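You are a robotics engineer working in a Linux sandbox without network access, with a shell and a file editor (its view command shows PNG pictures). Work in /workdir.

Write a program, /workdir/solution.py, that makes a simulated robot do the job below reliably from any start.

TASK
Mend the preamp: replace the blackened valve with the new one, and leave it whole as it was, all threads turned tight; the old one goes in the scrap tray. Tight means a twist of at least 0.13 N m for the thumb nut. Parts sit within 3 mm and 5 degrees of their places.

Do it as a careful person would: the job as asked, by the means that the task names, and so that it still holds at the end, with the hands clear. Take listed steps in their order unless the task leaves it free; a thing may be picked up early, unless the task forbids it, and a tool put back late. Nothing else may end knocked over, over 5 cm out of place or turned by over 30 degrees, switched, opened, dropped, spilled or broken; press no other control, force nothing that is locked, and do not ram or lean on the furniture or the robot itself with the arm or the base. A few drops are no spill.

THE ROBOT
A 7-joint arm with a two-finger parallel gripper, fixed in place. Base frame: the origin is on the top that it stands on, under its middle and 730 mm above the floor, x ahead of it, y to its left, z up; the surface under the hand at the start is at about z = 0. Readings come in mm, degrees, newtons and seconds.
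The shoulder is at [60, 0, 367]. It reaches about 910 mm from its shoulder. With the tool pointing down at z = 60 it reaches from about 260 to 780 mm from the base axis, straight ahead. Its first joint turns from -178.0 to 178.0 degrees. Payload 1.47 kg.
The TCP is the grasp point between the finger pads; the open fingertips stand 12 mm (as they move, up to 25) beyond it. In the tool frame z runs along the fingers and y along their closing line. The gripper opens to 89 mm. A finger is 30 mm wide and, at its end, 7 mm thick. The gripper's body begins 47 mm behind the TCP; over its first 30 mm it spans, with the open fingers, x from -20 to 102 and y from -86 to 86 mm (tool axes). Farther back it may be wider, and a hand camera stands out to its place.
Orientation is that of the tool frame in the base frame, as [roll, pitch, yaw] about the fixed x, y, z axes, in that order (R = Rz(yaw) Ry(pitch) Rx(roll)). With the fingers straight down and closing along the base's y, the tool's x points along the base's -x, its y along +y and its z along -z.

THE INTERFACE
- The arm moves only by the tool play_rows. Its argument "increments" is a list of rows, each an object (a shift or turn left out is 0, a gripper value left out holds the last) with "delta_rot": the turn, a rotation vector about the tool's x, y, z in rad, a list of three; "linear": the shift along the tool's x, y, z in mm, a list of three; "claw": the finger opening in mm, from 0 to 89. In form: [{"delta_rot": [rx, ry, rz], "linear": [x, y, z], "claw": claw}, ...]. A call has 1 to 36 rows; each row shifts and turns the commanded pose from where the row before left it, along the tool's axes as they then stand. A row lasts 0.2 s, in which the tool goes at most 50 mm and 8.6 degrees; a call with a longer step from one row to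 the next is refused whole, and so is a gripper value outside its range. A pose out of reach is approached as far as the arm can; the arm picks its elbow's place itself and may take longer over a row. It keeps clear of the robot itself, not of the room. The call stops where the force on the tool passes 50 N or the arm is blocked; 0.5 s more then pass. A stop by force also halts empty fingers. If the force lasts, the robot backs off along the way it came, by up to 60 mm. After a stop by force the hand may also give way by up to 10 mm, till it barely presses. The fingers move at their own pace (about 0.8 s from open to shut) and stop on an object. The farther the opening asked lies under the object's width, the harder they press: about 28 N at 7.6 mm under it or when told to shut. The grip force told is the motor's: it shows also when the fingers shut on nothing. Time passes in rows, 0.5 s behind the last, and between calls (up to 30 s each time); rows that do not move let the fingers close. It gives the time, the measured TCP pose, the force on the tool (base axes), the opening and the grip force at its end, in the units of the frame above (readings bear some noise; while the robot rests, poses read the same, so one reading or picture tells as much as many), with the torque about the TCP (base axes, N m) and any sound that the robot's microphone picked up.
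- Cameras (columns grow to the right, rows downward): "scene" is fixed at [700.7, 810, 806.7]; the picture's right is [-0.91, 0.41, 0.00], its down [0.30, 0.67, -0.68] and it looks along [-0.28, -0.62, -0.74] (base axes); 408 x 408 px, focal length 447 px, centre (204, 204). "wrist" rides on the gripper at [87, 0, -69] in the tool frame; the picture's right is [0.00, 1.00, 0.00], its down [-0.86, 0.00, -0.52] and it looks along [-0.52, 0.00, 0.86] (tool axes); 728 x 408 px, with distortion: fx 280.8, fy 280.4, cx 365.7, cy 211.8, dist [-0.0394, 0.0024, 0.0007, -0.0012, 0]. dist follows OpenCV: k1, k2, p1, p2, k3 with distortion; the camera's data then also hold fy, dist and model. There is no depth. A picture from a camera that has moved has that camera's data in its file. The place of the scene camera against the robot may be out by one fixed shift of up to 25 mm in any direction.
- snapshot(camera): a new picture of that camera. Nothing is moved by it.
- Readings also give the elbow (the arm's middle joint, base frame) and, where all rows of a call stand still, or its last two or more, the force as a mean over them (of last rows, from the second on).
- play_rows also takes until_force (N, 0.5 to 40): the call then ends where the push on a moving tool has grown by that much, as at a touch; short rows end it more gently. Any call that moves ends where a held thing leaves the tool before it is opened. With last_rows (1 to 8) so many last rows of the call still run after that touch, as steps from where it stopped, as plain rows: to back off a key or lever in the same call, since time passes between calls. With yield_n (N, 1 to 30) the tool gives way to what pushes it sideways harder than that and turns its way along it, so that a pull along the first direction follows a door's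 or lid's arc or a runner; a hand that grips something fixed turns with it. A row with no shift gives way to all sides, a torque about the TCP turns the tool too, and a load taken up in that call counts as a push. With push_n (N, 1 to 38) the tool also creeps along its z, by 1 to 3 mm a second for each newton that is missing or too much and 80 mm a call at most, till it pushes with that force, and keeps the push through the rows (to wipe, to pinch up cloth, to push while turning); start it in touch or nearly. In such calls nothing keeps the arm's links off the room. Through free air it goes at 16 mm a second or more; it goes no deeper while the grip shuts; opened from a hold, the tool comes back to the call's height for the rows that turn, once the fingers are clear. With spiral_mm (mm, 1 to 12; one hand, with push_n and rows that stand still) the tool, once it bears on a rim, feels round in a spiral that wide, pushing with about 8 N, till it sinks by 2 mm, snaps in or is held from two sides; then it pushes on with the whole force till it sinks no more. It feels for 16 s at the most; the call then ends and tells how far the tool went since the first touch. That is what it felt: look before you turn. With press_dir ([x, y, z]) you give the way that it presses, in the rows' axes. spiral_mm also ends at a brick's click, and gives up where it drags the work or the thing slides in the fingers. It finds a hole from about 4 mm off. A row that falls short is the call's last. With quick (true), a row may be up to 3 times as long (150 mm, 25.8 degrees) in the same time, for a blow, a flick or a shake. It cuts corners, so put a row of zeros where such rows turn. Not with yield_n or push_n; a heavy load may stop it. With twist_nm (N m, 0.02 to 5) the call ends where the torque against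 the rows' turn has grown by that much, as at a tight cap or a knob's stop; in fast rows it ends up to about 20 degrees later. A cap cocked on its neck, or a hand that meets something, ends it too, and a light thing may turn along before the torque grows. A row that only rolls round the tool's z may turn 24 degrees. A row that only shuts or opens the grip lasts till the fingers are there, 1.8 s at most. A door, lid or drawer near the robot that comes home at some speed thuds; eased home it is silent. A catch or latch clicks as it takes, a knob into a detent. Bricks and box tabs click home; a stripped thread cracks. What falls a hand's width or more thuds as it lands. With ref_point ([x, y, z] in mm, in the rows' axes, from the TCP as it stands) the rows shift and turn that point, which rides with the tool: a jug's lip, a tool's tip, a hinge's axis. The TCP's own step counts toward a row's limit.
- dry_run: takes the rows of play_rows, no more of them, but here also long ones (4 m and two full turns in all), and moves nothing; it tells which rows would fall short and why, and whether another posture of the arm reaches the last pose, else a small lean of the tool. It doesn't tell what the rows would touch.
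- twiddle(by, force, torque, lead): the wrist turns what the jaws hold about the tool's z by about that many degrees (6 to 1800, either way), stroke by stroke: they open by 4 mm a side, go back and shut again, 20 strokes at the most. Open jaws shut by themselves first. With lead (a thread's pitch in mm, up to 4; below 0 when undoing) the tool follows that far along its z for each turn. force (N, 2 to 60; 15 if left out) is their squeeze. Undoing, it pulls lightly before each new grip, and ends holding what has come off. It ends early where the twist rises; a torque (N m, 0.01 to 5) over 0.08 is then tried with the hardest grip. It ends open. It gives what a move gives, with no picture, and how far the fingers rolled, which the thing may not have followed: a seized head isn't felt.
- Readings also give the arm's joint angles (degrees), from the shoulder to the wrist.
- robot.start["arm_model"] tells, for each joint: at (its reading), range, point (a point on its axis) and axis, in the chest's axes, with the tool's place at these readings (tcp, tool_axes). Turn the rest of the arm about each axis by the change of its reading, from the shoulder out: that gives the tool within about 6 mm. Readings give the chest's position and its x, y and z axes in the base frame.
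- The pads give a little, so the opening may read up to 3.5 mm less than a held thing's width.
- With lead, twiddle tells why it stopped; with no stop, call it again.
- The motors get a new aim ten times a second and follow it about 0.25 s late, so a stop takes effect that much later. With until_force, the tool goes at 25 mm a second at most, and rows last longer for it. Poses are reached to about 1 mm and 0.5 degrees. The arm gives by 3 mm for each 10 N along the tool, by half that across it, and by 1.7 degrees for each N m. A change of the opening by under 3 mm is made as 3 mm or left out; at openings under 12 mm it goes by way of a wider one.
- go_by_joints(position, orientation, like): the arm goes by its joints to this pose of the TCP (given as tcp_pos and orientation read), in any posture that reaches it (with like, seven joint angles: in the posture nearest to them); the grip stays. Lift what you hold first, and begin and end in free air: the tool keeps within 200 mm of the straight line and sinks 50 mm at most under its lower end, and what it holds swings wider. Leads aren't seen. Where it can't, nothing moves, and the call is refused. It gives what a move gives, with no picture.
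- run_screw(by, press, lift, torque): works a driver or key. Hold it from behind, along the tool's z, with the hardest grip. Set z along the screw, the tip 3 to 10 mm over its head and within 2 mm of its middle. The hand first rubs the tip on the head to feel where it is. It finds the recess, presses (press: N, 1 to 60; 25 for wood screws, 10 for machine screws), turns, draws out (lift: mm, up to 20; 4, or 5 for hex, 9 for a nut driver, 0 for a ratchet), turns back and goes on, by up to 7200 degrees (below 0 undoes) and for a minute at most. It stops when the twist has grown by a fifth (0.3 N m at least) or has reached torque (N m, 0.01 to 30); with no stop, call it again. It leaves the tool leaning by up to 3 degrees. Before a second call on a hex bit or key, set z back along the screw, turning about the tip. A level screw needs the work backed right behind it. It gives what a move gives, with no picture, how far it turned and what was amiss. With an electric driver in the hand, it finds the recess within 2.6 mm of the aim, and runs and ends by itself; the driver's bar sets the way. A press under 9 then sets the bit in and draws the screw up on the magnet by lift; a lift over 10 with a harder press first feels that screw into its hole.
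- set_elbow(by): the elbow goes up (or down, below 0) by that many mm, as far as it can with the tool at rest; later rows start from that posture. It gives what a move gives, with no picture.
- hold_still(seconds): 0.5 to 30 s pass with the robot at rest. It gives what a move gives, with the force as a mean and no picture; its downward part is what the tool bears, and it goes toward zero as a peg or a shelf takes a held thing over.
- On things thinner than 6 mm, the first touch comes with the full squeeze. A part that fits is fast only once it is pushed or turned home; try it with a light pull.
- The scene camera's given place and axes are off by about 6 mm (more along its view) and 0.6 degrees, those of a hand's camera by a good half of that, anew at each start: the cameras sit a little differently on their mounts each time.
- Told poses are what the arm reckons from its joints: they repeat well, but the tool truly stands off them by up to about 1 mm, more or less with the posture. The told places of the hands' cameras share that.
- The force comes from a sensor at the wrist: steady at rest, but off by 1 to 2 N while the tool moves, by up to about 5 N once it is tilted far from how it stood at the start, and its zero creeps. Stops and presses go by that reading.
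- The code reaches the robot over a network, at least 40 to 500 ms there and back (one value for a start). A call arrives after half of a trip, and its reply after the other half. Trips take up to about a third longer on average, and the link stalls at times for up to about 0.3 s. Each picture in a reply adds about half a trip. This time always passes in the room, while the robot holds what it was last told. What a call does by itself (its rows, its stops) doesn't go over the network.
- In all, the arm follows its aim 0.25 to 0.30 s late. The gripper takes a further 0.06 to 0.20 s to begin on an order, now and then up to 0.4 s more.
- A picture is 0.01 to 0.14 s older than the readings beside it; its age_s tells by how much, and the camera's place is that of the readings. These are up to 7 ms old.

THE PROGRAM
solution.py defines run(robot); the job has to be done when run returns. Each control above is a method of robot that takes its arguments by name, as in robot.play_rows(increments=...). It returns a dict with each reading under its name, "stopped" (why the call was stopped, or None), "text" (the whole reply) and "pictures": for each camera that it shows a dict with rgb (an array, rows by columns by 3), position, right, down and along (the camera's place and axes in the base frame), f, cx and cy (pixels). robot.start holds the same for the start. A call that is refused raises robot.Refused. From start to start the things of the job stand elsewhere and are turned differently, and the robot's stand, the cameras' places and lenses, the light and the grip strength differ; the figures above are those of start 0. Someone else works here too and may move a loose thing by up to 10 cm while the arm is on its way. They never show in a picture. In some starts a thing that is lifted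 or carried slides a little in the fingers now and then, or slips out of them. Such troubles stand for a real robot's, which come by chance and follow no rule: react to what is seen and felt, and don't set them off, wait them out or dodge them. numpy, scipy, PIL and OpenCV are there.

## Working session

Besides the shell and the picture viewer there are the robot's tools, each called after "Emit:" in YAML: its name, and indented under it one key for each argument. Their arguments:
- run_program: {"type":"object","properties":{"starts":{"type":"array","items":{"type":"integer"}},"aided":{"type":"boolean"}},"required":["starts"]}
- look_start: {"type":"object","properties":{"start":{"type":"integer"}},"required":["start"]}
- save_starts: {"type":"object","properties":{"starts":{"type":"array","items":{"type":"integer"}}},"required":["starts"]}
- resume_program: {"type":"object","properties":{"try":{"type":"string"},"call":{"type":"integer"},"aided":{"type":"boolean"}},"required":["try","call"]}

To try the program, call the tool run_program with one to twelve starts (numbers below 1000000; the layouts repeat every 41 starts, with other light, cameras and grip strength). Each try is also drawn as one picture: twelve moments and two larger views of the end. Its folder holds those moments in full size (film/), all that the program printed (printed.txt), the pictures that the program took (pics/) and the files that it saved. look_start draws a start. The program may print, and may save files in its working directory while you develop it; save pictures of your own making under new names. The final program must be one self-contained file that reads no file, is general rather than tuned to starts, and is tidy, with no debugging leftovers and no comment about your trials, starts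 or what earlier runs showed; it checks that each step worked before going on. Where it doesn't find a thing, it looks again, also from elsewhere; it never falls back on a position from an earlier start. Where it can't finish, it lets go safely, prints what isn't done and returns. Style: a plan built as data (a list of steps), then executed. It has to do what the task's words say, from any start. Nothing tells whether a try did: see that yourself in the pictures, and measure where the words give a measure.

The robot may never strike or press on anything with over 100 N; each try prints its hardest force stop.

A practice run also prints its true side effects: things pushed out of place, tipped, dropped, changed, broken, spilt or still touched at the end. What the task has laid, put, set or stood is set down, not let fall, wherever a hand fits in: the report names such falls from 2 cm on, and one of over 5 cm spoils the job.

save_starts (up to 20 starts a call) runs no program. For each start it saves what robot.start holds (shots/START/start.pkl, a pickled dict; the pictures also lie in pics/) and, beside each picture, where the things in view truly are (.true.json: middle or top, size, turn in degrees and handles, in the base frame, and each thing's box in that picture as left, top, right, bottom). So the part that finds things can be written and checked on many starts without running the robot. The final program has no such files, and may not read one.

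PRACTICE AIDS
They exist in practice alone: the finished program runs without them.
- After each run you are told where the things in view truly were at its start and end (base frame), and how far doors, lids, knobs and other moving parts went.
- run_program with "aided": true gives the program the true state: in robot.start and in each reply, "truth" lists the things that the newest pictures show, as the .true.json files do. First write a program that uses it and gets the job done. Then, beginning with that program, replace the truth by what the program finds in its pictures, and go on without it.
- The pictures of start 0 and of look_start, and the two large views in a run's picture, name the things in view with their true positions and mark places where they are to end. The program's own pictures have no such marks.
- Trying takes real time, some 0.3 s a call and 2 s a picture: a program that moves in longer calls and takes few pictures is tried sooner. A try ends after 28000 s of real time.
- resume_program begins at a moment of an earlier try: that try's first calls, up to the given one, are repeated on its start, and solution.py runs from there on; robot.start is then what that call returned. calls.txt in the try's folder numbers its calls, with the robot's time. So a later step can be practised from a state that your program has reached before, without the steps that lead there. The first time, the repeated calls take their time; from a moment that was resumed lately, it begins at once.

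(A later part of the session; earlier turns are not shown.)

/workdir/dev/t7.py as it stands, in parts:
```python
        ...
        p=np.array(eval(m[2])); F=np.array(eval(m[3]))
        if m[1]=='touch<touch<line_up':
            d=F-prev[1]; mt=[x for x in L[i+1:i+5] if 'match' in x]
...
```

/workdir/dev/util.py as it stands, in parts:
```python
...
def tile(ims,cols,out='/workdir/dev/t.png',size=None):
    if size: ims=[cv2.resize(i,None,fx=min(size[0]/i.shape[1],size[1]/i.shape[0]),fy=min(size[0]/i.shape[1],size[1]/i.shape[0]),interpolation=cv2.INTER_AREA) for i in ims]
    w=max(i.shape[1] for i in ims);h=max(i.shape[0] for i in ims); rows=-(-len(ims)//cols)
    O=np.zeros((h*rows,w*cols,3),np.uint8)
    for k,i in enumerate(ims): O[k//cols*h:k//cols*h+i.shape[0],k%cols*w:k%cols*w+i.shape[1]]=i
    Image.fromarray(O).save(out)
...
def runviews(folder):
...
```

Emit:
run_program:
  starts: [161,162,164,165,166,167,168,169,170,171,172,173]

```text
start 161: the program ran to its end; ended at 886 s after 505 calls; force stops 0; side effects: none; picture: runs/054_start161/film.png
truly, at the start (base frame, mm): valve preamp middle [542.0, 338.0, 58.0], turned 158.0 degrees; valve guard middle [549.0, 355.0, 100.0], turned 158.0 degrees; valve middle [577.0, 344.0, 61.0], turned 158.0 degrees; valve middle [490.0, 72.0, 15.0], turned -179.0 degrees; thumb nut middle [625.0, 324.0, 112.0], turned 158.0 degrees; thumb nut middle [473.0, 386.0, 112.0], turned 158.0 degrees; blackened valve middle [521.0, 366.0, 61.0], turned 158.0 degrees; scrap tray top [675.0, 124.0, 4.0], turned -105.0 degrees; noise module middle [460.0, -73.0, 26.0], turned -138.0 degrees; modular synth case middle [281.0, -139.0, 22.0], turned -135.0 degrees; scrap tray middle [675.0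, 124.0, 13.0], turned -105.0 degrees
truly, at the end (base frame, mm): valve preamp middle [542.0, 338.0, 58.0], turned 158.0 degrees; valve guard middle [549.0, 355.0, 100.0], turned 158.0 degrees; valve middle [577.0, 344.0, 61.0], turned 158.0 degrees; valve middle [521.0, 367.0, 61.0], turned 158.0 degrees; thumb nut middle [625.0, 324.0, 112.0], turned -97.0 degrees; thumb nut middle [473.0, 386.0, 112.0], turned 6.0 degrees; blackened valve middle [670.0, 127.0, 19.0], turned 79.0 degrees; scrap tray top [675.0, 124.0, 4.0], turned -105.0 degrees; valve block middle [751.0, 261.0, 10.0], turned -135.0 degrees; scrap tray middle [675.0, 124.0, 13.0], turned -105.0 degrees
The preamp is mended.

start 162: the program ran to its end; ended at 966 s after 548 calls; force stops 0; side effects: none; picture: runs/054_start162/film.png
truly, at the start (base frame, mm): valve preamp middle [638.0, 357.0, 58.0], turned -91.0 degrees; valve guard middle [620.0, 358.0, 100.0], turned -91.0 degrees; valve middle [620.0, 388.0, 61.0], turned -91.0 degrees; valve middle [793.0, 279.0, 15.0], turned -100.0 degrees; thumb nut middle [622.0, 440.0, 112.0], turned -91.0 degrees; thumb nut middle [618.0, 276.0, 112.0], turned -91.0 degrees; blackened valve middle [619.0, 328.0, 61.0], turned -91.0 degrees; scrap tray top [636.0, 106.0, 4.0], turned -135.0 degrees
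truly, at the end (base frame, mm): valve preamp middle [637.0, 357.0, 58.0], turned -92.0 degrees; valve guard middle [619.0, 358.0, 100.0], turned -92.0 degrees; valve middle [620.0, 388.0, 61.0], turned -92.0 degrees; valve middle [619.0, 328.0, 62.0], turned -92.0 degrees; thumb nut middle [622.0, 440.0, 112.0], turned -21.0 degrees; thumb nut middle [617.0, 276.0, 112.0], turned -56.0 degrees; blackened valve middle [628.0, 114.0, 19.0], turned 37.0 degrees; scrap tray top [636.0, 106.0, 4.0], turned -135.0 degrees; valve block middle [857.0, 367.0, 10.0], turned -135.0 degrees; scrap tray middle [636.0, 106.0, 13.0], turned -135.0 degrees; preamp leaflet middle [880.0, 77.0, 133.0], turned -132.0 degrees
Trying to take off the right thumb nut: the right thumb nut slipped out of the jaws.
Trying to screw on the right thumb nut: the jaws missed the right thumb nut.
The preamp is mended.

start 164: the program ran to its end; ended at 897 s after 513 calls; force stops 0; side effects: none; picture: runs/054_start164/film.png
truly, at the start (base frame, mm): valve preamp middle [554.0, 371.0, 58.0], turned -114.0 degrees; valve guard middle [538.0, 379.0, 100.0], turned -114.0 degrees; valve middle [550.0, 406.0, 61.0], turned -114.0 degrees; valve middle [405.0, 238.0, 15.0], turned 122.0 degrees; thumb nut middle [570.0, 454.0, 112.0], turned -114.0 degrees; thumb nut middle [505.0, 304.0, 112.0], turned -114.0 degrees; blackened valve middle [526.0, 351.0, 61.0], turned -114.0 degrees; scrap tray top [498.0, 67.0, 4.0], turned 67.0 degrees
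truly, at the end (base frame, mm): valve preamp middle [553.0, 372.0, 58.0], turned -113.0 degrees; valve guard middle [537.0, 379.0, 100.0], turned -113.0 degrees; valve middle [548.0, 406.0, 61.0], turned -113.0 degrees; valve middle [525.0, 351.0, 61.0], turned -113.0 degrees; thumb nut middle [569.0, 454.0, 112.0], turned -117.0 degrees; thumb nut middle [504.0, 303.0, 112.0], turned -2.0 degrees; blackened valve middle [498.0, 67.0, 19.0], turned 36.0 degrees; scrap tray top [498.0, 67.0, 4.0], turned 67.0 degrees; valve block middle [716.0, 225.0, 10.0], turned -135.0 degrees; scrap tray middle [498.0, 67.0, 13.0], turned 67.0 degrees
The preamp is mended.

start 165: the program ran to its end; ended at 790 s after 488 calls; force stops 0; side effects: none; picture: runs/054_start165/film.png
truly, at the start (base frame, mm): valve preamp middle [451.0, 250.0, 58.0], turned -146.0 degrees; valve guard middle [441.0, 265.0, 100.0], turned -146.0 degrees; valve middle [466.0, 281.0, 61.0], turned -146.0 degrees; valve middle [572.0, 70.0, 15.0], turned -62.0 degrees; thumb nut middle [510.0, 310.0, 112.0], turned -146.0 degrees; thumb nut middle [373.0, 219.0, 112.0], turned -146.0 degrees; blackened valve middle [416.0, 248.0, 61.0], turned -146.0 degrees; scrap tray top [495.0, -35.0, 4.0], turned -135.0 degrees; scrap tray middle [495.0, -35.0, 13.0], turned -135.0 degrees; noise module middle [424.0, -109.0, 26.0], turned -138.0 degrees
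truly, at the end (base frame, mm): valve preamp middle [451.0, 250.0, 58.0], turned -146.0 degrees; valve guard middle [441.0, 265.0, 100.0], turned -146.0 degrees; valve middle [466.0, 281.0, 61.0], turned -146.0 degrees; valve middle [416.0, 248.0, 61.0], turned -146.0 degrees; thumb nut middle [509.0, 310.0, 112.0], turned 93.0 degrees; thumb nut middle [373.0, 219.0, 112.0], turned 34.0 degrees; blackened valve middle [500.0, -39.0, 19.0], turned -57.0 degrees; scrap tray top [495.0, -35.0, 4.0], turned -135.0 degrees; valve block middle [716.0, 225.0, 10.0], turned -135.0 degrees; scrap tray middle [495.0, -35.0, 13.0], turned -135.0 degrees
The preamp is mended.

start 166: the program ran to its end; ended at 971 s after 558 calls; force stops 0; side effects: none; picture: runs/054_start166/film.png
truly, at the start (base frame, mm): valve preamp middle [518.0, 317.0, 58.0], turned -142.0 degrees; valve guard middle [507.0, 332.0, 100.0], turned -142.0 degrees; valve middle [531.0, 350.0, 61.0], turned -142.0 degrees; valve middle [601.0, 225.0, 15.0], turned -133.0 degrees; thumb nut middle [572.0, 382.0, 112.0], turned -142.0 degrees; thumb nut middle [442.0, 281.0, 112.0], turned -142.0 degrees; blackened valve middle [483.0, 313.0, 61.0], turned -142.0 degrees; scrap tray top [530.0, 71.0, 4.0], turned -135.0 degrees; noise module middle [460.0, -3.0, 26.0], turned -138.0 degrees; modular synth case middle [281.0, -68.0, 22.0], turned -135.0 degrees; scrap tray middle [530.0, 71.0, 13.0], turned -135.0 degrees; modular synth leaflet middle [441.0, -314.0, 133.0], turned -135.0 degrees; preamp leaflet middle [772.0, 26.0, 133.0], turned -135.0 degrees
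truly, at the end (base frame, mm): valve preamp middle [518.0, 318.0, 58.0], turned -142.0 degrees; valve guard middle [507.0, 332.0, 100.0], turned -143.0 degrees; valve middle [531.0, 350.0, 61.0], turned -142.0 degrees; valve middle [484.0, 314.0, 61.0], turned -142.0 degrees; thumb nut middle [572.0, 382.0, 112.0], turned -144.0 degrees; thumb nut middle [442.0, 282.0, 112.0], turned -7.0 degrees; blackened valve middle [525.0, 91.0, 18.0], turned 48.0 degrees; scrap tray top [530.0, 71.0, 4.0], turned -135.0 degrees; valve block middle [751.0, 331.0, 10.0], turned -135.0 degrees; scrap tray middle [530.0, 71.0, 13.0], turned -135.0 degrees; noise module middle [460.0, -3.0, 26.0], turned -138.0 degrees
Trying to put the guard back: the guard slipped out of the jaws.
Trying to put the guard back: the guard slipped out of the jaws.
The preamp is mended.

start 167: the program ran to its end; ended at 831 s after 499 calls; force stops 0; side effects: none; picture: runs/054_start167/film.png
truly, at the start (base frame, mm): valve preamp middle [521.0, 310.0, 58.0], turned -123.0 degrees; valve guard middle [506.0, 320.0, 100.0], turned -123.0 degrees; valve middle [523.0, 345.0, 61.0], turned -123.0 degrees; valve middle [662.0, 189.0, 15.0], turned 52.0 degrees; thumb nut middle [551.0, 389.0, 112.0], turned -123.0 degrees; thumb nut middle [461.0, 252.0, 112.0], turned -123.0 degrees; blackened valve middle [490.0, 295.0, 61.0], turned -123.0 degrees; scrap tray top [566.0, 36.0, 4.0], turned -135.0 degrees; noise module middle [495.0, -38.0, 26.0], turned -138.0 degrees; scrap tray middle [566.0, 36.0, 13.0], turned -135.0 degrees; modular synth case middle [316.0, -104.0, 22.0], turned -135.0 degrees; preamp leaflet middle [783.0, -20.0, 133.0], turned -136.0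 degrees; modular synth leaflet middle [477.0, -349.0, 133.0], turned -135.0 degrees
truly, at the end (base frame, mm): valve preamp middle [521.0, 310.0, 58.0], turned -123.0 degrees; valve guard middle [505.0, 321.0, 100.0], turned -124.0 degrees; valve middle [522.0, 345.0, 61.0], turned -123.0 degrees; valve middle [489.0, 295.0, 61.0], turned -123.0 degrees; thumb nut middle [551.0, 389.0, 112.0], turned -127.0 degrees; thumb nut middle [460.0, 252.0, 112.0], turned 176.0 degrees; blackened valve middle [552.0, 47.0, 19.0], turned 32.0 degrees; scrap tray top [566.0, 36.0, 4.0], turned -135.0 degrees; valve block middle [786.0, 296.0, 10.0], turned -135.0 degrees; scrap tray middle [566.0, 36.0, 13.0], turned -135.0 degrees
The preamp is mended.

start 168: the program ran to its end; ended at 938 s after 522 calls; force stops 0; side effects: none; picture: runs/054_start168/film.png
truly, at the start (base frame, mm): valve preamp middle [637.0, 146.0, 58.0], turned -136.0 degrees; valve guard middle [625.0, 159.0, 100.0], turned -136.0 degrees; valve middle [646.0, 180.0, 61.0], turned -136.0 degrees; valve middle [785.0, 377.0, 15.0], turned 101.0 degrees; thumb nut middle [684.0, 216.0, 112.0], turned -136.0 degrees; thumb nut middle [566.0, 103.0, 112.0], turned -136.0 degrees; blackened valve middle [603.0, 139.0, 61.0], turned -136.0 degrees; scrap tray top [430.0, 122.0, 4.0], turned 41.0 degrees; scrap tray middle [430.0, 122.0, 13.0], turned 41.0 degrees; noise module middle [424.0, -38.0, 26.0], turned -138.0 degrees; modular synth case middle [245.0, -104.0, 22.0], turned -135.0 degrees
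truly, at the end (base frame, mm): valve preamp middle [637.0, 147.0, 58.0], turned -136.0 degrees; valve guard middle [625.0, 159.0, 100.0], turned -136.0 degrees; valve middle [646.0, 180.0, 61.0], turned -136.0 degrees; valve middle [603.0, 139.0, 61.0], turned -136.0 degrees; thumb nut middle [684.0, 216.0, 112.0], turned 57.0 degrees; thumb nut middle [565.0, 103.0, 112.0], turned -111.0 degrees; blackened valve middle [423.0, 129.0, 19.0], turned -146.0 degrees; scrap tray top [430.0, 122.0, 4.0], turned 41.0 degrees; preamp leaflet middle [734.0, -7.0, 133.0], turned -134.0 degrees; valve block middle [715.0, 296.0, 10.0], turned -135.0 degrees; scrap tray middle [430.0, 122.0, 13.0], turned 41.0 degrees; noise module middle [424.0, -38.0, 26.0], turned -138.0 degrees
Trying to screw on the left thumb nut: the jaws missed the left thumb nut.
The preamp is mended.

start 169: the program ran to its end; ended at 894 s after 536 calls; force stops 0; side effects: none; picture: runs/054_start169/film.png
truly, at the start (base frame, mm): valve preamp middle [612.0, 388.0, 58.0], turned -111.0 degrees; valve guard middle [595.0, 395.0, 100.0], turned -111.0 degrees; valve middle [605.0, 423.0, 61.0], turned -111.0 degrees; valve middle [750.0, 200.0, 15.0], turned -69.0 degrees; thumb nut middle [623.0, 471.0, 112.0], turned -111.0 degrees; thumb nut middle [566.0, 318.0, 112.0], turned -111.0 degrees; blackened valve middle [584.0, 367.0, 61.0], turned -111.0 degrees; scrap tray top [632.0, 142.0, 4.0], turned 33.0 degrees
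truly, at the end (base frame, mm): valve preamp middle [605.0, 386.0, 58.0], turned -110.0 degrees; valve guard middle [588.0, 392.0, 100.0], turned -110.0 degrees; valve middle [598.0, 420.0, 61.0], turned -110.0 degrees; valve middle [578.0, 364.0, 61.0], turned -110.0 degrees; thumb nut middle [616.0, 469.0, 112.0], turned -88.0 degrees; thumb nut middle [560.0, 315.0, 112.0], turned 18.0 degrees; blackened valve middle [628.0, 147.0, 19.0], turned 26.0 degrees; scrap tray top [632.0, 142.0, 4.0], turned 33.0 degrees; valve block middle [822.0, 331.0, 10.0], turned -135.0 degrees; scrap tray middle [632.0, 142.0, 13.0], turned 33.0 degrees
The preamp is mended.

start 170: the program ran to its end; ended at 893 s after 527 calls; force stops 0; side effects: none; picture: runs/054_start170/film.png
truly, at the start (base frame, mm): valve preamp middle [178.0, 598.0, 58.0], turned -96.0 degrees; valve guard middle [160.0, 600.0, 100.0], turned -96.0 degrees; valve middle [163.0, 630.0, 61.0], turned -96.0 degrees; valve middle [294.0, 655.0, 15.0], turned -91.0 degrees; thumb nut middle [169.0, 682.0, 112.0], turned -96.0 degrees; thumb nut middle [151.0, 519.0, 112.0], turned -96.0 degrees; blackened valve middle [157.0, 570.0, 61.0], turned -96.0 degrees; scrap tray top [220.0, 339.0, 4.0], turned 131.0 degrees; scrap tray middle [220.0, 339.0, 13.0], turned 131.0 degrees; noise module middle [377.0, 123.0, 26.0], turned -93.0 degrees; preamp leaflet middle [548.0, 435.0, 133.0], turned -80.0 degrees; valve block middle [347.0, 565.0, 10.0], turned -90.0 degrees; modular synth case middle [297.0, -50.0, 22.0], turned -90.0 degrees
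truly, at the end (base frame, mm): valve preamp middle [178.0, 598.0, 58.0], turned -96.0 degrees; valve guard middle [159.0, 600.0, 100.0], turned -96.0 degrees; valve middle [163.0, 630.0, 61.0], turned -96.0 degrees; valve middle [156.0, 571.0, 61.0], turned -96.0 degrees; thumb nut middle [169.0, 682.0, 112.0], turned -19.0 degrees; thumb nut middle [151.0, 519.0, 112.0], turned -113.0 degrees; blackened valve middle [200.0, 333.0, 19.0], turned -18.0 degrees; scrap tray top [220.0, 339.0, 4.0], turned 131.0 degrees; valve block middle [347.0, 565.0, 10.0], turned -90.0 degrees; scrap tray middle [220.0, 339.0, 13.0], turned 131.0 degrees
Trying to put the guard back: the fingers met something at the guard.
The preamp is mended.

start 171: the program ran to its end; ended at 849 s after 505 calls; force stops 0; side effects: none; picture: runs/054_start171/film.png
truly, at the start (base frame, mm): valve preamp middle [364.0, 92.0, 58.0], turned -115.0 degrees; valve guard middle [348.0, 99.0, 100.0], turned -115.0 degrees; valve middle [361.0, 127.0, 61.0], turned -115.0 degrees; valve middle [508.0, 270.0, 15.0], turned 103.0 degrees; thumb nut middle [383.0, 174.0, 112.0], turned -115.0 degrees; thumb nut middle [314.0, 25.0, 112.0], turned -115.0 degrees; blackened valve middle [335.0, 72.0, 61.0], turned -115.0 degrees; scrap tray top [495.0, -35.0, 4.0], turned -135.0 degrees; modular synth case middle [245.0, -175.0, 22.0], turned -135.0 degrees; noise module middle [424.0, -109.0, 26.0], turned -138.0 degrees; modular synth leaflet middle [406.0, -420.0, 133.0], turned -135.0 degrees; scrap tray middle [495.0, -35.0, 13.0], turned -135.0 degrees; screw block middle [139.0, -387.0, 8.0], turned -135.0 degrees
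truly, at the end (base frame, mm): valve preamp middle [364.0, 92.0, 58.0], turned -115.0 degrees; valve guard middle [348.0, 100.0, 100.0], turned -115.0 degrees; valve middle [361.0, 127.0, 61.0], turned -115.0 degrees; valve middle [335.0, 72.0, 61.0], turned -115.0 degrees; thumb nut middle [382.0, 174.0, 112.0], turned -57.0 degrees; thumb nut middle [314.0, 25.0, 112.0], turned 37.0 degrees; blackened valve middle [492.0, -42.0, 19.0], turned 67.0 degrees; scrap tray top [495.0, -35.0, 4.0], turned -135.0 degrees; scrap tray middle [495.0, -35.0, 13.0], turned -135.0 degrees; noise module middle [424.0, -109.0, 26.0], turned -138.0 degrees; modular synth case middle [245.0, -175.0, 22.0], turned -135.0 degrees
The preamp is mended.

start 172: the program ran to its end; ended at 892 s after 487 calls; force stops 0; side effects: none; picture: runs/054_start172/film.png
truly, at the start (base frame, mm): valve preamp middle [535.0, 299.0, 58.0], turned -143.0 degrees; valve guard middle [524.0, 314.0, 100.0], turned -143.0 degrees; valve middle [548.0, 332.0, 61.0], turned -143.0 degrees; valve middle [669.0, 251.0, 15.0], turned 26.0 degrees; thumb nut middle [589.0, 363.0, 112.0], turned -143.0 degrees; thumb nut middle [458.0, 264.0, 112.0], turned -143.0 degrees; blackened valve middle [500.0, 295.0, 61.0], turned -143.0 degrees; scrap tray top [566.0, 36.0, 4.0], turned -135.0 degrees; noise module middle [495.0, -38.0, 26.0], turned -138.0 degrees; scrap tray middle [566.0, 36.0, 13.0], turned -135.0 degrees; modular synth case middle [316.0, -104.0, 22.0], turned -135.0 degrees
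truly, at the end (base frame, mm): valve preamp middle [534.0, 299.0, 58.0], turned -143.0 degrees; valve guard middle [523.0, 313.0, 100.0], turned -143.0 degrees; valve middle [547.0, 332.0, 61.0], turned -143.0 degrees; valve middle [500.0, 295.0, 61.0], turned -143.0 degrees; thumb nut middle [589.0, 363.0, 112.0], turned -137.0 degrees; thumb nut middle [458.0, 264.0, 112.0], turned -159.0 degrees; blackened valve middle [559.0, 46.0, 19.0], turned 18.0 degrees; scrap tray top [566.0, 36.0, 4.0], turned -135.0 degrees; valve block middle [786.0, 296.0, 10.0], turned -135.0 degrees; scrap tray middle [566.0, 36.0, 13.0], turned -135.0 degrees
The preamp is mended.

start 173: the program ran to its end; ended at 800 s after 476 calls; force stops 0; side effects: none; picture: runs/054_start173/film.png
truly, at the start (base frame, mm): valve preamp middle [604.0, 361.0, 58.0], turned -90.0 degrees; valve guard middle [586.0, 361.0, 100.0], turned -90.0 degrees; valve middle [586.0, 391.0, 61.0], turned -90.0 degrees; valve middle [388.0, 231.0, 15.0], turned 149.0 degrees; thumb nut middle [586.0, 443.0, 112.0], turned -90.0 degrees; thumb nut middle [586.0, 279.0, 112.0], turned -90.0 degrees; blackened valve middle [586.0, 331.0, 61.0], turned -90.0 degrees; scrap tray top [467.0, 86.0, 4.0], turned 30.0 degrees
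truly, at the end (base frame, mm): valve preamp middle [604.0, 361.0, 58.0], turned -90.0 degrees; valve guard middle [586.0, 361.0, 100.0], turned -89.0 degrees; valve middle [586.0, 391.0, 61.0], turned -90.0 degrees; valve middle [586.0, 332.0, 61.0], turned -90.0 degrees; thumb nut middle [585.0, 443.0, 112.0], turned -60.0 degrees; thumb nut middle [586.0, 279.0, 112.0], turned 121.0 degrees; blackened valve middle [463.0, 91.0, 19.0], turned -172.0 degrees; scrap tray top [467.0, 86.0, 4.0], turned 30.0 degrees; valve block middle [751.0, 261.0, 10.0], turned -135.0 degrees; scrap tray middle [467.0, 86.0, 13.0], turned 30.0 degrees
The preamp is mended.
```

```bash
cd /workdir && for p in "162 missed right" "168 missed left" "170 fingers guard"; do set -- $p; echo == $1; grep -v "look$\|search\|best(\| fit " runs/054_start$1/trace.txt | grep -B5 -A16 -m1 "FAILED.*$2" | grep "seen $3\|FAILED\|come_down\|shut_on" | sed 's/ Mz [-0-9.]*//; s/{.until_force.: [0-9.]*} //; s/touch<touch</t</; s/ az / /' | cut -c1-120; done; cat > dev/q27.py <<'EOF'
from util import *
ims=[]
for s,pat in ((162,'jaws missed'),(168,'jaws missed'),(170,'fingers met')):
    L=open(f'/workdir/runs/054_start{s}/trace.txt').read().split('\n')
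    i=min(k for k,l in enumerate(L) if pat in l); n=[int(l.split()[0][1:]) for l in L[:i] if l.endswith(' look')][-1]
    V=runviews(f'/workdir/runs/054_start{s}'); ims.append(np.clip(V[n].rgb[60:360,164:564]*1.3,0,255).astype(np.uint8))
tile(ims,3)
EOF
cd dev; python q27.py
```

```text
== 162
   seen right thumb nut True [538.58 200.15  -0.03] 90.10 
#438 768.40 come_down<close_on<pick_up  [539.0, 200.1, 60.8] -89.90 q7 112 F [0.1, -0.1, -0.1] gap 35.30  
#439 770.90 t<come_down [538.7, 200.1, 27.5] -89.90 q7 111 F [0.0, 0.0, -0.2] gap 35.30  
#440 772.20 grip<shut_on<close_on  [538.6, 200.0, 27.5] -89.90 q7 111 F [-0.2, 0.0, -0.1] gap 0.00  
   FAILED the jaws missed the right thumb nut
   seen right thumb nut True [465.58 188.65   0.01] 90.10 
   seen right thumb nut True [465.59 187.71  -0.05] 90.10 
#461 817.60 come_down<close_on<pick_up  [465.9, 187.6, 60.8] 74.90 q7 -51 F [-0.3, -0.2, 0.2] gap 34.70  
#462 820.20 t<come_down [465.5, 187.4, 27.2] 74.90 q7 -51 F [-0.1, -0.1, 0.0] gap 34.70  
== 168
   seen left thumb nut True [593.99 287.65  -0.03] 150.00 
#325 576.50 come_down<close_on<pick_up  [595.0, 287.9, 61.3] 89.80 q7 -62 F [0.0, 0.1, 0.2] gap 34.60  
#326 579.10 t<come_down [594.6, 287.7, 27.9] 89.80 q7 -61 F [0.1, -0.2, 0.5] gap 34.60  
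#327 580.50 grip<shut_on<close_on  [594.4, 287.6, 27.8] 89.80 q7 -61 F [-0.1, -0.2, 0.6] gap 0.00  
   FAILED the jaws missed the left thumb nut
   seen left thumb nut True [668.85 337.46   0.02] 150.00 
   seen left thumb nut True [669.35 337.7   -0.07] 150.00 
#348 617.40 come_down<close_on<pick_up  [668.9, 337.9, 61.1] -45.10 q7 74 F [0.0, -0.3, 0.1] gap 34.60  
== 170
   seen guard True [ 53.89 467.14  10.7 ] -90.41 
#310 523.30 come_down<close_on<pick_up  [54.2, 467.4, 58.9] 89.60 q7 3 F [0.1, -0.5, 0.1] gap 60.30  
#311 525.90 t<come_down [53.4, 467.7, 31.5] 89.60 q7 4 F [0.2, -0.5, 0.8] gap 60.30 STOP stopped in row 9: the force on 
#312 526.80 come_down<close_on<pick_up  [54.1, 466.9, 70.1] 89.60 q7 4 F [0.1, 0.0, 0.0] gap 60.30  
   FAILED the fingers met something at the guard
   seen guard True [ 18.77 550.44  10.47] -90.45 
   seen guard True [ 18.99 549.44  10.72] -90.41 
```

View /workdir/dev/t.png

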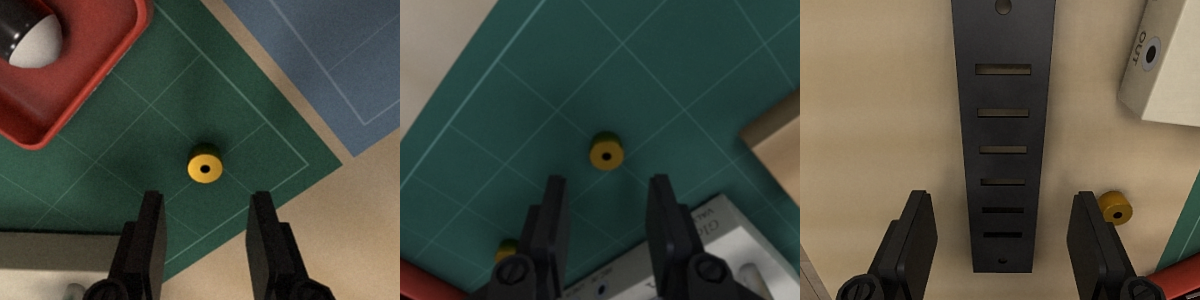

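```bash
cd /workdir && wc -l src/*.py && cat dev/mk.sh && cat src/*.py > /tmp/plain.py && python -m pyflakes /tmp/plain.py; python - <<'E'
import ast,re
s=open('/tmp/plain.py').read()
t=ast.parse(s)
names=[]
for n in ast.walk(t):
    if isinstance(n,(ast.FunctionDef,ast.ClassDef)): names.append(n.name)
for n in t.body:
    if isinstance(n,ast.Assign):
        for x in n.targets:
            for y in ast.walk(x):
                if isinstance(y,ast.Name): names.append(y.id)
for n in sorted(set(names)):
    if len(re.findall(r'\b'+re.escape(n)+r'\b',s))<2: print('unused',n)
print(max(len(l) for l in s.splitlines()))
E
grep -n "open(\|np.load\|pickle\|truth\|print(" /tmp/plain.py
```

```text
   134 src/00_head.py
   351 src/10_fit.py
   245 src/12_things.py
    91 src/14_ground.py
   172 src/16_bench.py
   201 src/20_arm.py
   436 src/30_hand.py
   516 src/40_job.py
  2146 total
#!/bin/bash
# mk.sh [tries] [extra files]
cd /workdir && T=${1:-6}; shift; cat src/*.py dev/trace.py "$@" | sed "s/^TRIES = 6/TRIES = $T/" > solution.py && python -c "import ast;ast.parse(open('/workdir/solution.py').read())"
unused __call__
unused __matmul__
unused run
120
2134:            print(f"Trying to {name}: {trouble}.")
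2144:            print("Not done: " + "; ".join(name for name, *_ in plan[number:]) + ".")
2146:    print("The preamp is mended.")
python3.13: No module named pyflakes
```

```bash
cd /workdir && cat src/40_job.py
```

```text
# -------------------------------------------------------------------- the job

NUT_GRIP, GUARD_GRIP, VALVE_GRIP = 27.5, 15.5, 54.0  # the TCP's height over each part's origin
TIGHT = 0.22  # N m
UPRIGHT_REACH = 715.0


class Job(Handler):
    """The steps of the job.  Each can be called again after it has failed."""

    drawn = 0 * UP

    def calibrate(self):
        """Fit the hand camera's place on its mount to four views of the preamp."""
        arm, bench, preamp = self.arm, self.bench, self.bench.preamp
        centre, first = preamp.pose.p * (1, 1, 0), (135, 155, 115)[len(self.shunned) % 3]
        self.travel(Pose(centre + UP * 240, downward(self.chain.bearing(centre) + first)), claw=50)
        views = [self.look()]
        for height in (180, 180, 240):
            arm.roll(90)
            arm.go(Pose(centre + UP * height, arm.aim.R))
            views.append(self.look())
        around, fits = np.arange(-150, 151, 6), []
        misses = sorted(product((0, 5, -5), (0, 5, -5), (0, 3, -3), (0, 7, -7, 14, -14)),
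                        key=lambda miss: np.linalg.norm(vec(*miss) * (1, 1, 1.5, 0.5)))
        for view in views:
            if bench.spot(preamp, Sight([view], bench.wood), grid(around, around, 0) + centre):
                guesses = [preamp.pose @ flat_pose((x, y), yaw, z) for x, y, yaw, z in misses]
                fits.append((view, *best_fit([view], preamp.model, guesses, OFF_BENCH)))
        if not fits:
            preamp.missed = True
            raise Failed("the preamp isn't where it was")
        best = max(match for *_, match in fits)
        clear, poses, _ = zip(*(entry for entry in fits if entry[2] > best - 0.13))
        pose, _ = fit(clear, preamp.model, flat_pose(poses[0].p, poses[0].yaw), spans=(2, 3, 2, 2), singly=poses)
        preamp.pose, match = fit(views, preamp.model, pose, spans=(3, 2, 2, 1.5, 1.5), singly=[pose] * len(views))
        if match <= 0.7:
            arm.mount[:] = 0
            raise Failed("the pictures of the preamp don't agree")

    # Bringing the preamp within reach

    def slide_preamp(self, shift):
        """Slide the preamp over the bench by its guard, bearing some of its weight so that it doesn't dig in."""
        arm, bench = self.arm, self.bench
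        grips = grips_from_above(GUARD_GRIP, (0, 180))
        ends = [(bench.home(bench.guard) @ grip).shifted(shift) for _, grip in grips]
        grip = self.approach(bench.guard, grips, self.rate(ends, bench.guard.opening, but=[bench.preamp]))
        if grip is None:
            raise Failed("the guard is out of reach")
        self.close_on(bench.guard, grip)
        self.go(grip.raised(3.5))
        arrived = not self.touch(grip.raised(3.5).shifted(shift), force=30, step=3)
        slid = (arm.pose.p - grip.p) * (1, 1, 0)
        bench.preamp.pose, self.drawn = bench.preamp.pose.shifted(slid), self.drawn + slid
        self.go(grip.shifted(slid))
        arm.grip(bench.guard.opening)
        self.go(arm.aim.raised(HOVER))
        self.confirm(bench.preamp, self.look())
        if not arrived:
            raise Failed("the preamp doesn't slide as it should")

    def draw_near(self):
        """Slide the preamp toward the robot if the hand can't stand upright over both nuts."""
        bench = self.bench
        studs = np.array([bench.home(nut).p for nut in bench.nuts])
        if self.chain.radius(studs).max() < UPRIGHT_REACH:
            return
        shifts = np.vstack([circle(length, 0, 24) for length in range(10, 130, 8)])
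        beyond = np.maximum(self.chain.radius(studs + shifts[:, None]).max(1) - (UPRIGHT_REACH - 12), 0)
        chassis = bench.preamp.pose(Model().box(-98, 98, -37, 73, 10, 10).skin(12))
        room = np.min([bench.distance(chassis + share * shifts[:, None], but=[bench.preamp]).min(1)
                       for share in (0.5, 1)], 0)
        costs = beyond / 4 + np.linalg.norm(shifts, axis=1) / 30 + 8 * np.maximum(1 - room / 25, 0) ** 2
        self.slide_preamp(shifts[costs.argmin()])

    def slide_back(self):
        if np.linalg.norm(self.drawn) > 10:
            self.slide_preamp(-self.drawn)

    # Thumb nuts

    def stroke(self, nut):
        """The two ends of the widest clear turn of the hand over a nut, as azimuths from its bearing."""
        centre = self.bench.home(nut).p + UP * NUT_GRIP
        offsets = np.arange(-150, 151, 15)
        poses = [Pose(centre, downward(self.chain.bearing(centre) + offset)) for offset in offsets]
        clear = (self.clearance(poses, nut.opening, but=[self.bench.preamp]) > 12) & (self.chain.solve(poses)[1] > 0.05)
        labels, _ = ndimage.label(clear)
        widest = offsets[labels == 1 + np.bincount(labels, minlength=2)[1:].argmax()]
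        if len(widest) < 4:
            raise Failed(f"there is no room to turn the {nut.name}")
        return widest[0], widest[-1]

    def nut_grip(self, nut, offset):
        """The grip on a nut on its stud, in its home, with the hand at an azimuth from its bearing."""
        home = self.bench.home(nut)
        angle = self.chain.bearing(home.p) + offset - home.yaw
        return Pose(UP * (NUT_GRIP + nut.undone * PITCH / 360), downward(angle))

    def straddle(self, nut):
        """Bring the open jaws round a nut on its stud; return the ends of their stroke."""
        grip = self.approach(nut, [(0, self.nut_grip(nut, np.mean(self.stroke(nut))))])
        if grip is None:
            raise Failed(f"the {nut.name} is out of reach")
        self.come_down(nut, grip)
        return self.stroke(nut)

    def roll_to(self, nut, offset):
        """Roll the open jaws round a nut to an azimuth from its bearing."""
        aim = self.arm.aim
        self.arm.roll(wrap(azimuth(aim.R[:, 0]) - self.chain.bearing(aim.p)) - offset)
        self.arm.settle(self.bench.home(nut) @ self.nut_grip(nut, offset))

    def unscrew(self, nut):
        """Undo a nut and lift it off its stud."""
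        arm = self.arm
        first, last = self.straddle(nut)
        span = last - first
        for _ in range(int(1.6 * THREAD / span)):
            self.roll_to(nut, first)
            self.shut_on(nut)
            rise = min(span, THREAD - nut.undone)
            if not arm.roll(-span, -rise * PITCH / 360):
                raise Failed(f"the {nut.name} won't turn")
            nut.undone += rise
            if nut.undone > THREAD - 50:
                seat, before = arm.aim, arm.force[2]
                arm.go(seat.raised(4), step=2, rest=2)
                if arm.force[2] > before - 4:
                    self.hold(nut, arm.pose @ Pose(vec(0, 0, NUT_GRIP), turn("x", 180)))
                    self.go(seat.raised(8), step=2)
                    self.go(seat.raised(30), step=10)
                    return
                arm.go(seat)
            arm.grip(nut.opening)
        raise Failed(f"the {nut.name} doesn't come off")

    def remove_nut(self, nut):
        if nut.fitted:
            self.unscrew(nut)
        self.put_aside()

    def screw_down(self, nut):
        """Run a nut down its thread and turn it tight; tell whether it had taken the thread."""
        arm = self.arm
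        first, last = self.straddle(nut)
        span = last - first
        for _ in range(int(1.6 * THREAD / span)):
            self.roll_to(nut, last)
            self.shut_on(nut)
            if nut.undone > THREAD - 700:
                arm.go(arm.aim.raised(-1.2))
            drop = min(span, nut.undone)
            snug = not arm.roll(span, drop * PITCH / 360, twist_nm=0.1)
            arm.grip(nut.opening)
            if snug:
                break
            nut.undone -= drop
        else:
            return False
        self.roll_to(nut, (first + last) / 2)
        if not any(arm.twiddle(40, TIGHT) for _ in range(3)):
            raise Failed(f"the {nut.name} doesn't get tight")
        arm.grip(nut.opening)
        arm.go(arm.aim.raised(HOVER))
        return True

    def turn_over(self, nut):
        """Tip a loose nut twice the same way, by the fingers' corner: onto its edge, and onto its other face."""
        grips = [(0, grip @ Pose(vec(8, 0, 0))) for _, grip in grips_from_above(NUT_GRIP, AROUND + 180)]
        for choice, posture, next_grip in ((grips, NUT_ON_EDGE, grips[0][1]), (grips[:1], NUT_FLAT, None)):
            self.inspect(nut)
            if not self.pick_up(nut, choice):
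                raise Failed(f"the {nut.name} lies out of reach")
            self.set_on_bench(downward(0, 64), posture, next_grip)

    def fit_nut(self, nut):
        bench = self.bench
        if not nut.fitted:
            self.fetch(nut, grips_from_above(NUT_GRIP, AROUND))
            bearing = self.chain.bearing(bench.home(nut).p)
            across = sorted(wrap(bench.preamp.pose.yaw + vec(90, -90) - bearing), key=abs)
            self.line_up(nut, STUD_TOP - GUARD_TOP, bearing + np.clip(across, *self.stroke(nut)))
            self.sink(nut, STUD_TOP - GUARD_TOP, 3.5)
            nut.undone = THREAD
            self.let_go(nut)
        if not self.screw_down(nut):
            self.lift_out(nut, grips_from_above(NUT_GRIP, AROUND), 14, 6)
            self.put_aside()
            self.turn_over(nut)
            raise Failed(f"the {nut.name} took no thread that way up")
        nut.undone = np.clip(self.height_over_home(nut) * 360 / PITCH, 0, THREAD)
        if nut.undone > THREAD / 2:
            self.unscrew(nut)
            raise Failed(f"the {nut.name} bound before it was down")

    # Taking parts out of the preamp and seating them in it

    def lift_out(self, part, grips, height, force):
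        """Grip a fitted part and draw it straight up."""
        grip = self.approach(part, grips)
        if grip is None:
            raise Failed(f"the {part.name} is out of reach")
        self.close_on(part, grip)
        home = self.bench.home(part)
        if self.arm.touch(grip.raised(height), force) and not self.arm.lost:
            self.arm.go(grip)
            raise Failed(f"the {part.name} is stuck")
        self.hold(part, home.raised(height))
        self.check_held()
        self.go(grip.raised(height + 25))

    def seating_costs(self, part, grips, floor):
        """What it costs to seat a part with each of some grips on it, for which its origin is this high."""
        poses = [self.bench.home(part) @ grip.raised(-floor) for _, grip in grips]
        return self.rate(poses, part.opening, but=[self.bench.preamp])

    def fitting(self, part, height=0.0):
        """The tool pose that has the held part at a height over its home."""
        return self.bench.home(part).raised(height) @ self.bench.grasp.inv()

    def line_up(self, part, rim, azimuths=()):
        """Bring the held part just over the rim of its home; a round one with the hand at one of some azimuths.

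        It is first set on the rim a little aside: the height felt there lets a picture tell just how it is held.
        """
        arm, bench = self.arm, self.bench
        spins = [azimuth(self.fitting(part).R[:, 0]) - angle for angle in azimuths] or [0]
        grasps = [bench.grasp @ flat_pose(0 * UP, spin) for spin in spins]
        costs = self.rate([bench.home(part) @ grasp.inv() for grasp in grasps], part.opening, but=[bench.preamp])
        if np.isinf(costs.min()):
            raise Failed(f"the place of the {part.name} is out of reach")
        bench.grasp = grasps[(costs + 0.2 * np.arange(len(costs))).argmin()]
        for _ in range(3):
            before = bench.preamp.pose
            self.travel(self.fitting(part, rim + 25))
            view = self.look()
            self.check_grasp(view)
            self.confirm(bench.preamp, view)
            if np.linalg.norm(bench.preamp.pose.p - before.p) < 12:
                break
        for offset in (3.5, -4.5) if part is bench.guard else (2.2, -3):
            aside = self.fitting(part, rim).shifted(offset * arm.aim.R[:, 1])
            self.go(aside.raised(10), step=5)
            if self.touch(aside.raised(-5)) and arm.pose.p[2] > aside.p[2] - 3.4:
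                self.check_grasp(self.look(), bench.home(part).p[2] + rim)
                self.go(arm.aim.raised(3))
                return
            self.go(aside.raised(10), step=5)
        raise Failed(f"the {part.name} meets no rim")

    def sink(self, part, rim, enough):
        """Lower a part that is lined up till it has sunk enough below the rim, lifting it for each new try."""
        arm, bench = self.arm, self.bench
        threaded, idle = part in bench.nuts, arm.force[2]
        for attempt, miss in enumerate([*np.zeros((3, 3)), *circle(0.7, 0, 5), *circle(1.4, 0, 6)]):
            goal = self.fitting(part, rim).shifted(miss)
            arm.settle(goal.raised(3))
            self.touch(goal.raised(-enough - 7), force=4)
            if 0.5 < goal.p[2] - arm.pose.p[2] < enough:
                self.touch(goal.raised(-enough - 7), force=8)
            if threaded and attempt and goal.p[2] - arm.pose.p[2] < 2:
                arm.press(8, spiral_mm=3)
                self.check_held()
            sunk = goal.p[2] - arm.pose.p[2]
            if sunk > enough:
                return
            view = self.look()
            if sunk < 0.5:
                self.check_grasp(view, bench.home(part).p[2] + rim)
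            if attempt:
                self.confirm(bench.preamp, view)
            self.go(arm.aim.raised(3 + max(sunk, 0)))
            if threaded and arm.force[2] < idle - 4.5:  # It has caught its thread after all.
                return self.go(arm.aim.raised(-3))
        raise Failed(f"the {part.name} doesn't go into its place")

    def let_go(self, part):
        """Leave the held part fitted."""
        self.release()
        self.bench.set_fitted(part, True)

    def height_over_home(self, part):
        """How far a fitted part stands over its home, as seen from where the hand is."""
        view = self.look()
        self.confirm(self.bench.preamp, view)
        home = self.bench.home(part)
        pose, match = best_fit([view], part.model, [home.raised(z) for z in (0, 2.5, 5)], AT_HOME)
        if match < 0.5:
            raise Failed(f"the {part.name} is not to be seen in its place")
        return pose.p[2] - home.p[2]

    # The guard

    def remove_guard(self):
        if self.bench.guard.fitted:
            self.lift_out(self.bench.guard, grips_from_above(GUARD_GRIP, (0, 180)), 16, 12)
        self.put_aside()

    def fit_guard(self):
        guard = self.bench.guard
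        if not guard.fitted:
            grips = grips_from_above(GUARD_HEIGHT + GUARD_GRIP, (0, 180))
            self.fetch(guard, grips, self.seating_costs(guard, grips, GUARD_HEIGHT))
            self.line_up(guard, GUARD_RIM)
            self.sink(guard, GUARD_RIM, GUARD_RIM - 2)
            self.let_go(guard)

    # The valves

    def tell_valves_apart(self):
        """See which of the two fitted valves is the blackened one, from as many sides as that takes."""
        bench = self.bench
        sockets = [Pose(vec(SOCKET * side, 0, SOCKET_TOP)) for side in (-1, 1)]
        for angle in (-90, 90, -45, 135):
            self.travel(bench.preamp.place @ Pose(UP * 160 - 30 * heading(angle), downward(angle)), claw=80)
            view = self.look()
            self.confirm(bench.preamp, view)
            signs = np.subtract(*(soundness(view, bench.preamp.pose @ socket) for socket in sockets))
            if abs(np.sign(signs).sum()) == 2 and np.abs(signs).min() > 0.08:
                bench.old.home = bench.new.home = sockets[int(signs[0] > 0)]
                return
        raise Failed("the two valves look alike")

    def pull_old_valve(self):
        if self.bench.old.fitted:
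            self.lift_out(self.bench.old, grips_from_above(VALVE_GRIP, (0, 180, 20, 160, -20, 200)), 22, 30)

    def scrap_old_valve(self):
        """Lay the old valve in the tray, as flat as the hand can, and see that it lies there."""
        bench, old = self.bench, self.bench.old
        if old not in bench.parts:
            return
        if bench.held is not old:
            self.seize(old)
        self.inspect(bench.tray)
        tray = bench.tray.pose
        turns = [downward(tray.yaw + angle, lean) for angle in AROUND for lean in range(0, 66, 5)]
        poses = [self.resting(tray.p, axes, TRAY_FLOOR) for axes in turns]
        across, _, slope = np.array([(pose @ bench.grasp).R[:, 2] @ tray.R for pose in poses]).T
        costs = self.rate(poses, old.opening, way=UP * HOVER) + 3 * slope ** 2 + 2 * across ** 2
        if np.isinf(costs.min()):
            raise Failed("the scrap tray is out of reach")
        goal = poses[costs.argmin()]
        self.travel(goal.raised(HOVER))
        self.set_down(goal)
        bench.note_scrapped(self.inspect(bench.tray))
        if old in bench.parts:
            raise Failed("the blackened valve doesn't lie in the tray")

    def stand_up(self, valve):
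        """Stand a valve on its pins, so that it can be gripped from above."""
        self.inspect(valve)
        if valve.posture is not STANDING:
            self.fetch(valve, low_grips(valve, (42,), 180 + vec(0, 10, -10, 20, -20, 30, -30), (55, 60, 51), (0,)))
            self.check_grasp(self.look())
            self.put_aside()

    def find_stripe(self, valve):
        """The azimuth of a standing valve's stripe, from a view that faces it."""
        centre = valve.pose.p * (1, 1, 0) + UP * (PIN + VALVE_GRIP + HOVER)
        bearing, offset = self.chain.bearing(centre), 0.0
        for _ in range(7):
            self.travel(Pose(centre, downward(bearing + np.clip(offset, -155, 155))), claw=valve.opening)
            view = self.look()
            self.confirm(valve, view)
            if valve.posture is not STANDING:
                raise Failed(f"the {valve.name} has fallen over")
            centre = vec(*valve.pose.p[:2], centre[2])
            angle = stripe_angle(view, valve.pose)
            if angle is None:
                offset = wrap(offset + 75)
                continue
            stripe = valve.pose.yaw + angle - 90
            if abs(wrap(stripe - azimuth(view.camera.p - centre))) < 30:
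                return stripe
            offset = wrap(stripe - bearing)
        raise Failed(f"the stripe on the {valve.name} is not to be seen")

    def fit_new_valve(self):
        """Grip the standing valve with its stripe in the camera's sight, and put it in with that toward the mark."""
        bench, new = self.bench, self.bench.new
        self.stand_up(new)
        new.pose = stood = flat_pose(new.pose.p, self.find_stripe(new) + 90, PIN)
        offsets = vec(40, -40, 50, -50, 60, -60)
        grips = grips_from_above(PIN + VALVE_GRIP, offsets - 90)
        self.fetch(new, grips, self.seating_costs(new, grips, PIN) + np.abs(offsets) / 20)
        view = self.look()
        self.check_grasp(view)
        angle = stripe_angle(view, view.tool @ bench.grasp)
        if np.linalg.norm(new.pose.p - stood.p) > 5 or abs(angle or 0) > 10:
            raise Failed("the new valve has been turned since its stripe was seen")
        if abs(angle or 0) > 2.5:
            bench.grasp = bench.grasp @ flat_pose(0 * UP, 0.6 * angle)
        for _ in range(3):
            self.line_up(new, PIN)
            self.sink(new, PIN, 0.7)
            if self.push_home(new):
                return self.let_go(new)
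            self.go(self.arm.aim.raised(PIN + 8), step=3)
        raise Failed("the new valve doesn't go home")

    def push_home(self, valve):
        """Push a valve whose pins are at their holes, turning it as they twist it; tell whether it snapped home."""
        arm, bench = self.arm, self.bench
        forces, idle = [14, 22, 30, 30], arm.moment[2]
        for _ in range(9):
            snapped, torque = arm.press(forces[0], yield_n=2)
            if snapped:
                return True
            self.check_held()
            pins, twist = (arm.pose @ bench.grasp)(-UP * PIN / 2), torque - idle
            sunk = PIN + self.fitting(valve).p[2] - arm.pose.p[2]
            if not (forces[0] - 10) / 8 < sunk < PIN + 8:
                break
            if abs(twist) > 0.07:
                spin = 1.5 * np.sign(twist) if sunk < 5 else np.clip(4 * twist, -1, 1)
                bench.grasp = bench.grasp @ flat_pose(0 * UP, -spin)
            if abs(twist) <= (0.07 if sunk < 5 else 0.12):
                forces.pop(0)
            if not forces:
                break
            self.go(self.fitting(valve).shifted(pins - bench.home(valve)(-UP * PIN / 2)))
        return False

    # Ending and recovering

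    def look_over(self):
        """See that the preamp is whole and that the old valve lies in the tray, and leave the hand clear."""
        if not self.bench.tray_is_filled(self.inspect(self.bench.tray)):
            raise Failed("the blackened valve doesn't lie in the tray")
        self.inspect(self.bench.preamp)
        self.go(self.chain.overhead(self.arm.aim, 330))

    def get_clear(self):
        """Get the hand away from whatever it is at."""
        arm = self.arm
        arm.aim = arm.pose
        if not self.bench.held and arm.gap < 70:
            arm.grip(max(arm.gap + 14, 30))
        if arm.aim.p[2] < CRUISE - HOVER:
            self.touch(arm.aim.backed(HOVER), force=15, step=5)

    def recover(self):
        """After a failure: take a fresh look, and set on the bench whatever is held or has fallen badly."""
        self.shunned.append(self.headed_for)
        self.get_clear()
        self.survey()
        self.put_aside()
        for part in self.bench.loose():
            astray = part.posture is NUT_ON_EDGE or part.width and part.place.p[2] > 0
            if astray and not self.bench.note_fallen_home(part):
                self.seize(part)
                self.put_aside()

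    def give_up(self):
        """Leave the hand empty and clear, lowering what it holds onto whatever is below if there is no better place."""
        with suppress(Failed):
            self.get_clear()
            self.put_aside()
        with suppress(Failed):
            if self.bench.held and self.touch(self.arm.aim.raised(15 - self.arm.aim.p[2]), step=5):
                self.release()
            self.go(self.chain.overhead(self.arm.aim, 330))


# ------------------------------------------------------------------- the plan

TRIES = 6


def make_plan(job):
    """The steps in their order: what each is called, what does it, and on what."""
    left, right = job.bench.nuts
    return [
        ("find the things on the bench", job.survey),
        ("calibrate the hand camera", job.calibrate),
        ("bring the preamp within reach", job.draw_near),
        ("take off the left thumb nut", job.remove_nut, left),
        ("take off the right thumb nut", job.remove_nut, right),
        ("take off the guard", job.remove_guard),
        ("tell which valve is blackened", job.tell_valves_apart),
        ("pull the blackened valve", job.pull_old_valve),
        ("lay the blackened valve in the scrap tray", job.scrap_old_valve),
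        ("fit the new valve", job.fit_new_valve),
        ("put the guard back", job.fit_guard),
        ("screw on the left thumb nut", job.fit_nut, left),
        ("screw on the right thumb nut", job.fit_nut, right),
        ("slide the preamp back", job.slide_back),
        ("look the work over", job.look_over),
    ]


def carry_out(job, name, action, *arguments):
    """Do a step, recovering and trying again if it fails; tell whether it worked."""
    for attempt in range(TRIES):
        try:
            if attempt:
                job.recover()
            action(*arguments)
            return True
        except Failed as trouble:
            print(f"Trying to {name}: {trouble}.")
    return False


def run(robot):
    job = Job(robot)
    plan = make_plan(job)
    for number, step in enumerate(plan):
        if not carry_out(job, *step):
            job.give_up()
            print("Not done: " + "; ".join(name for name, *_ in plan[number:]) + ".")
            return
    print("The preamp is mended.")
```

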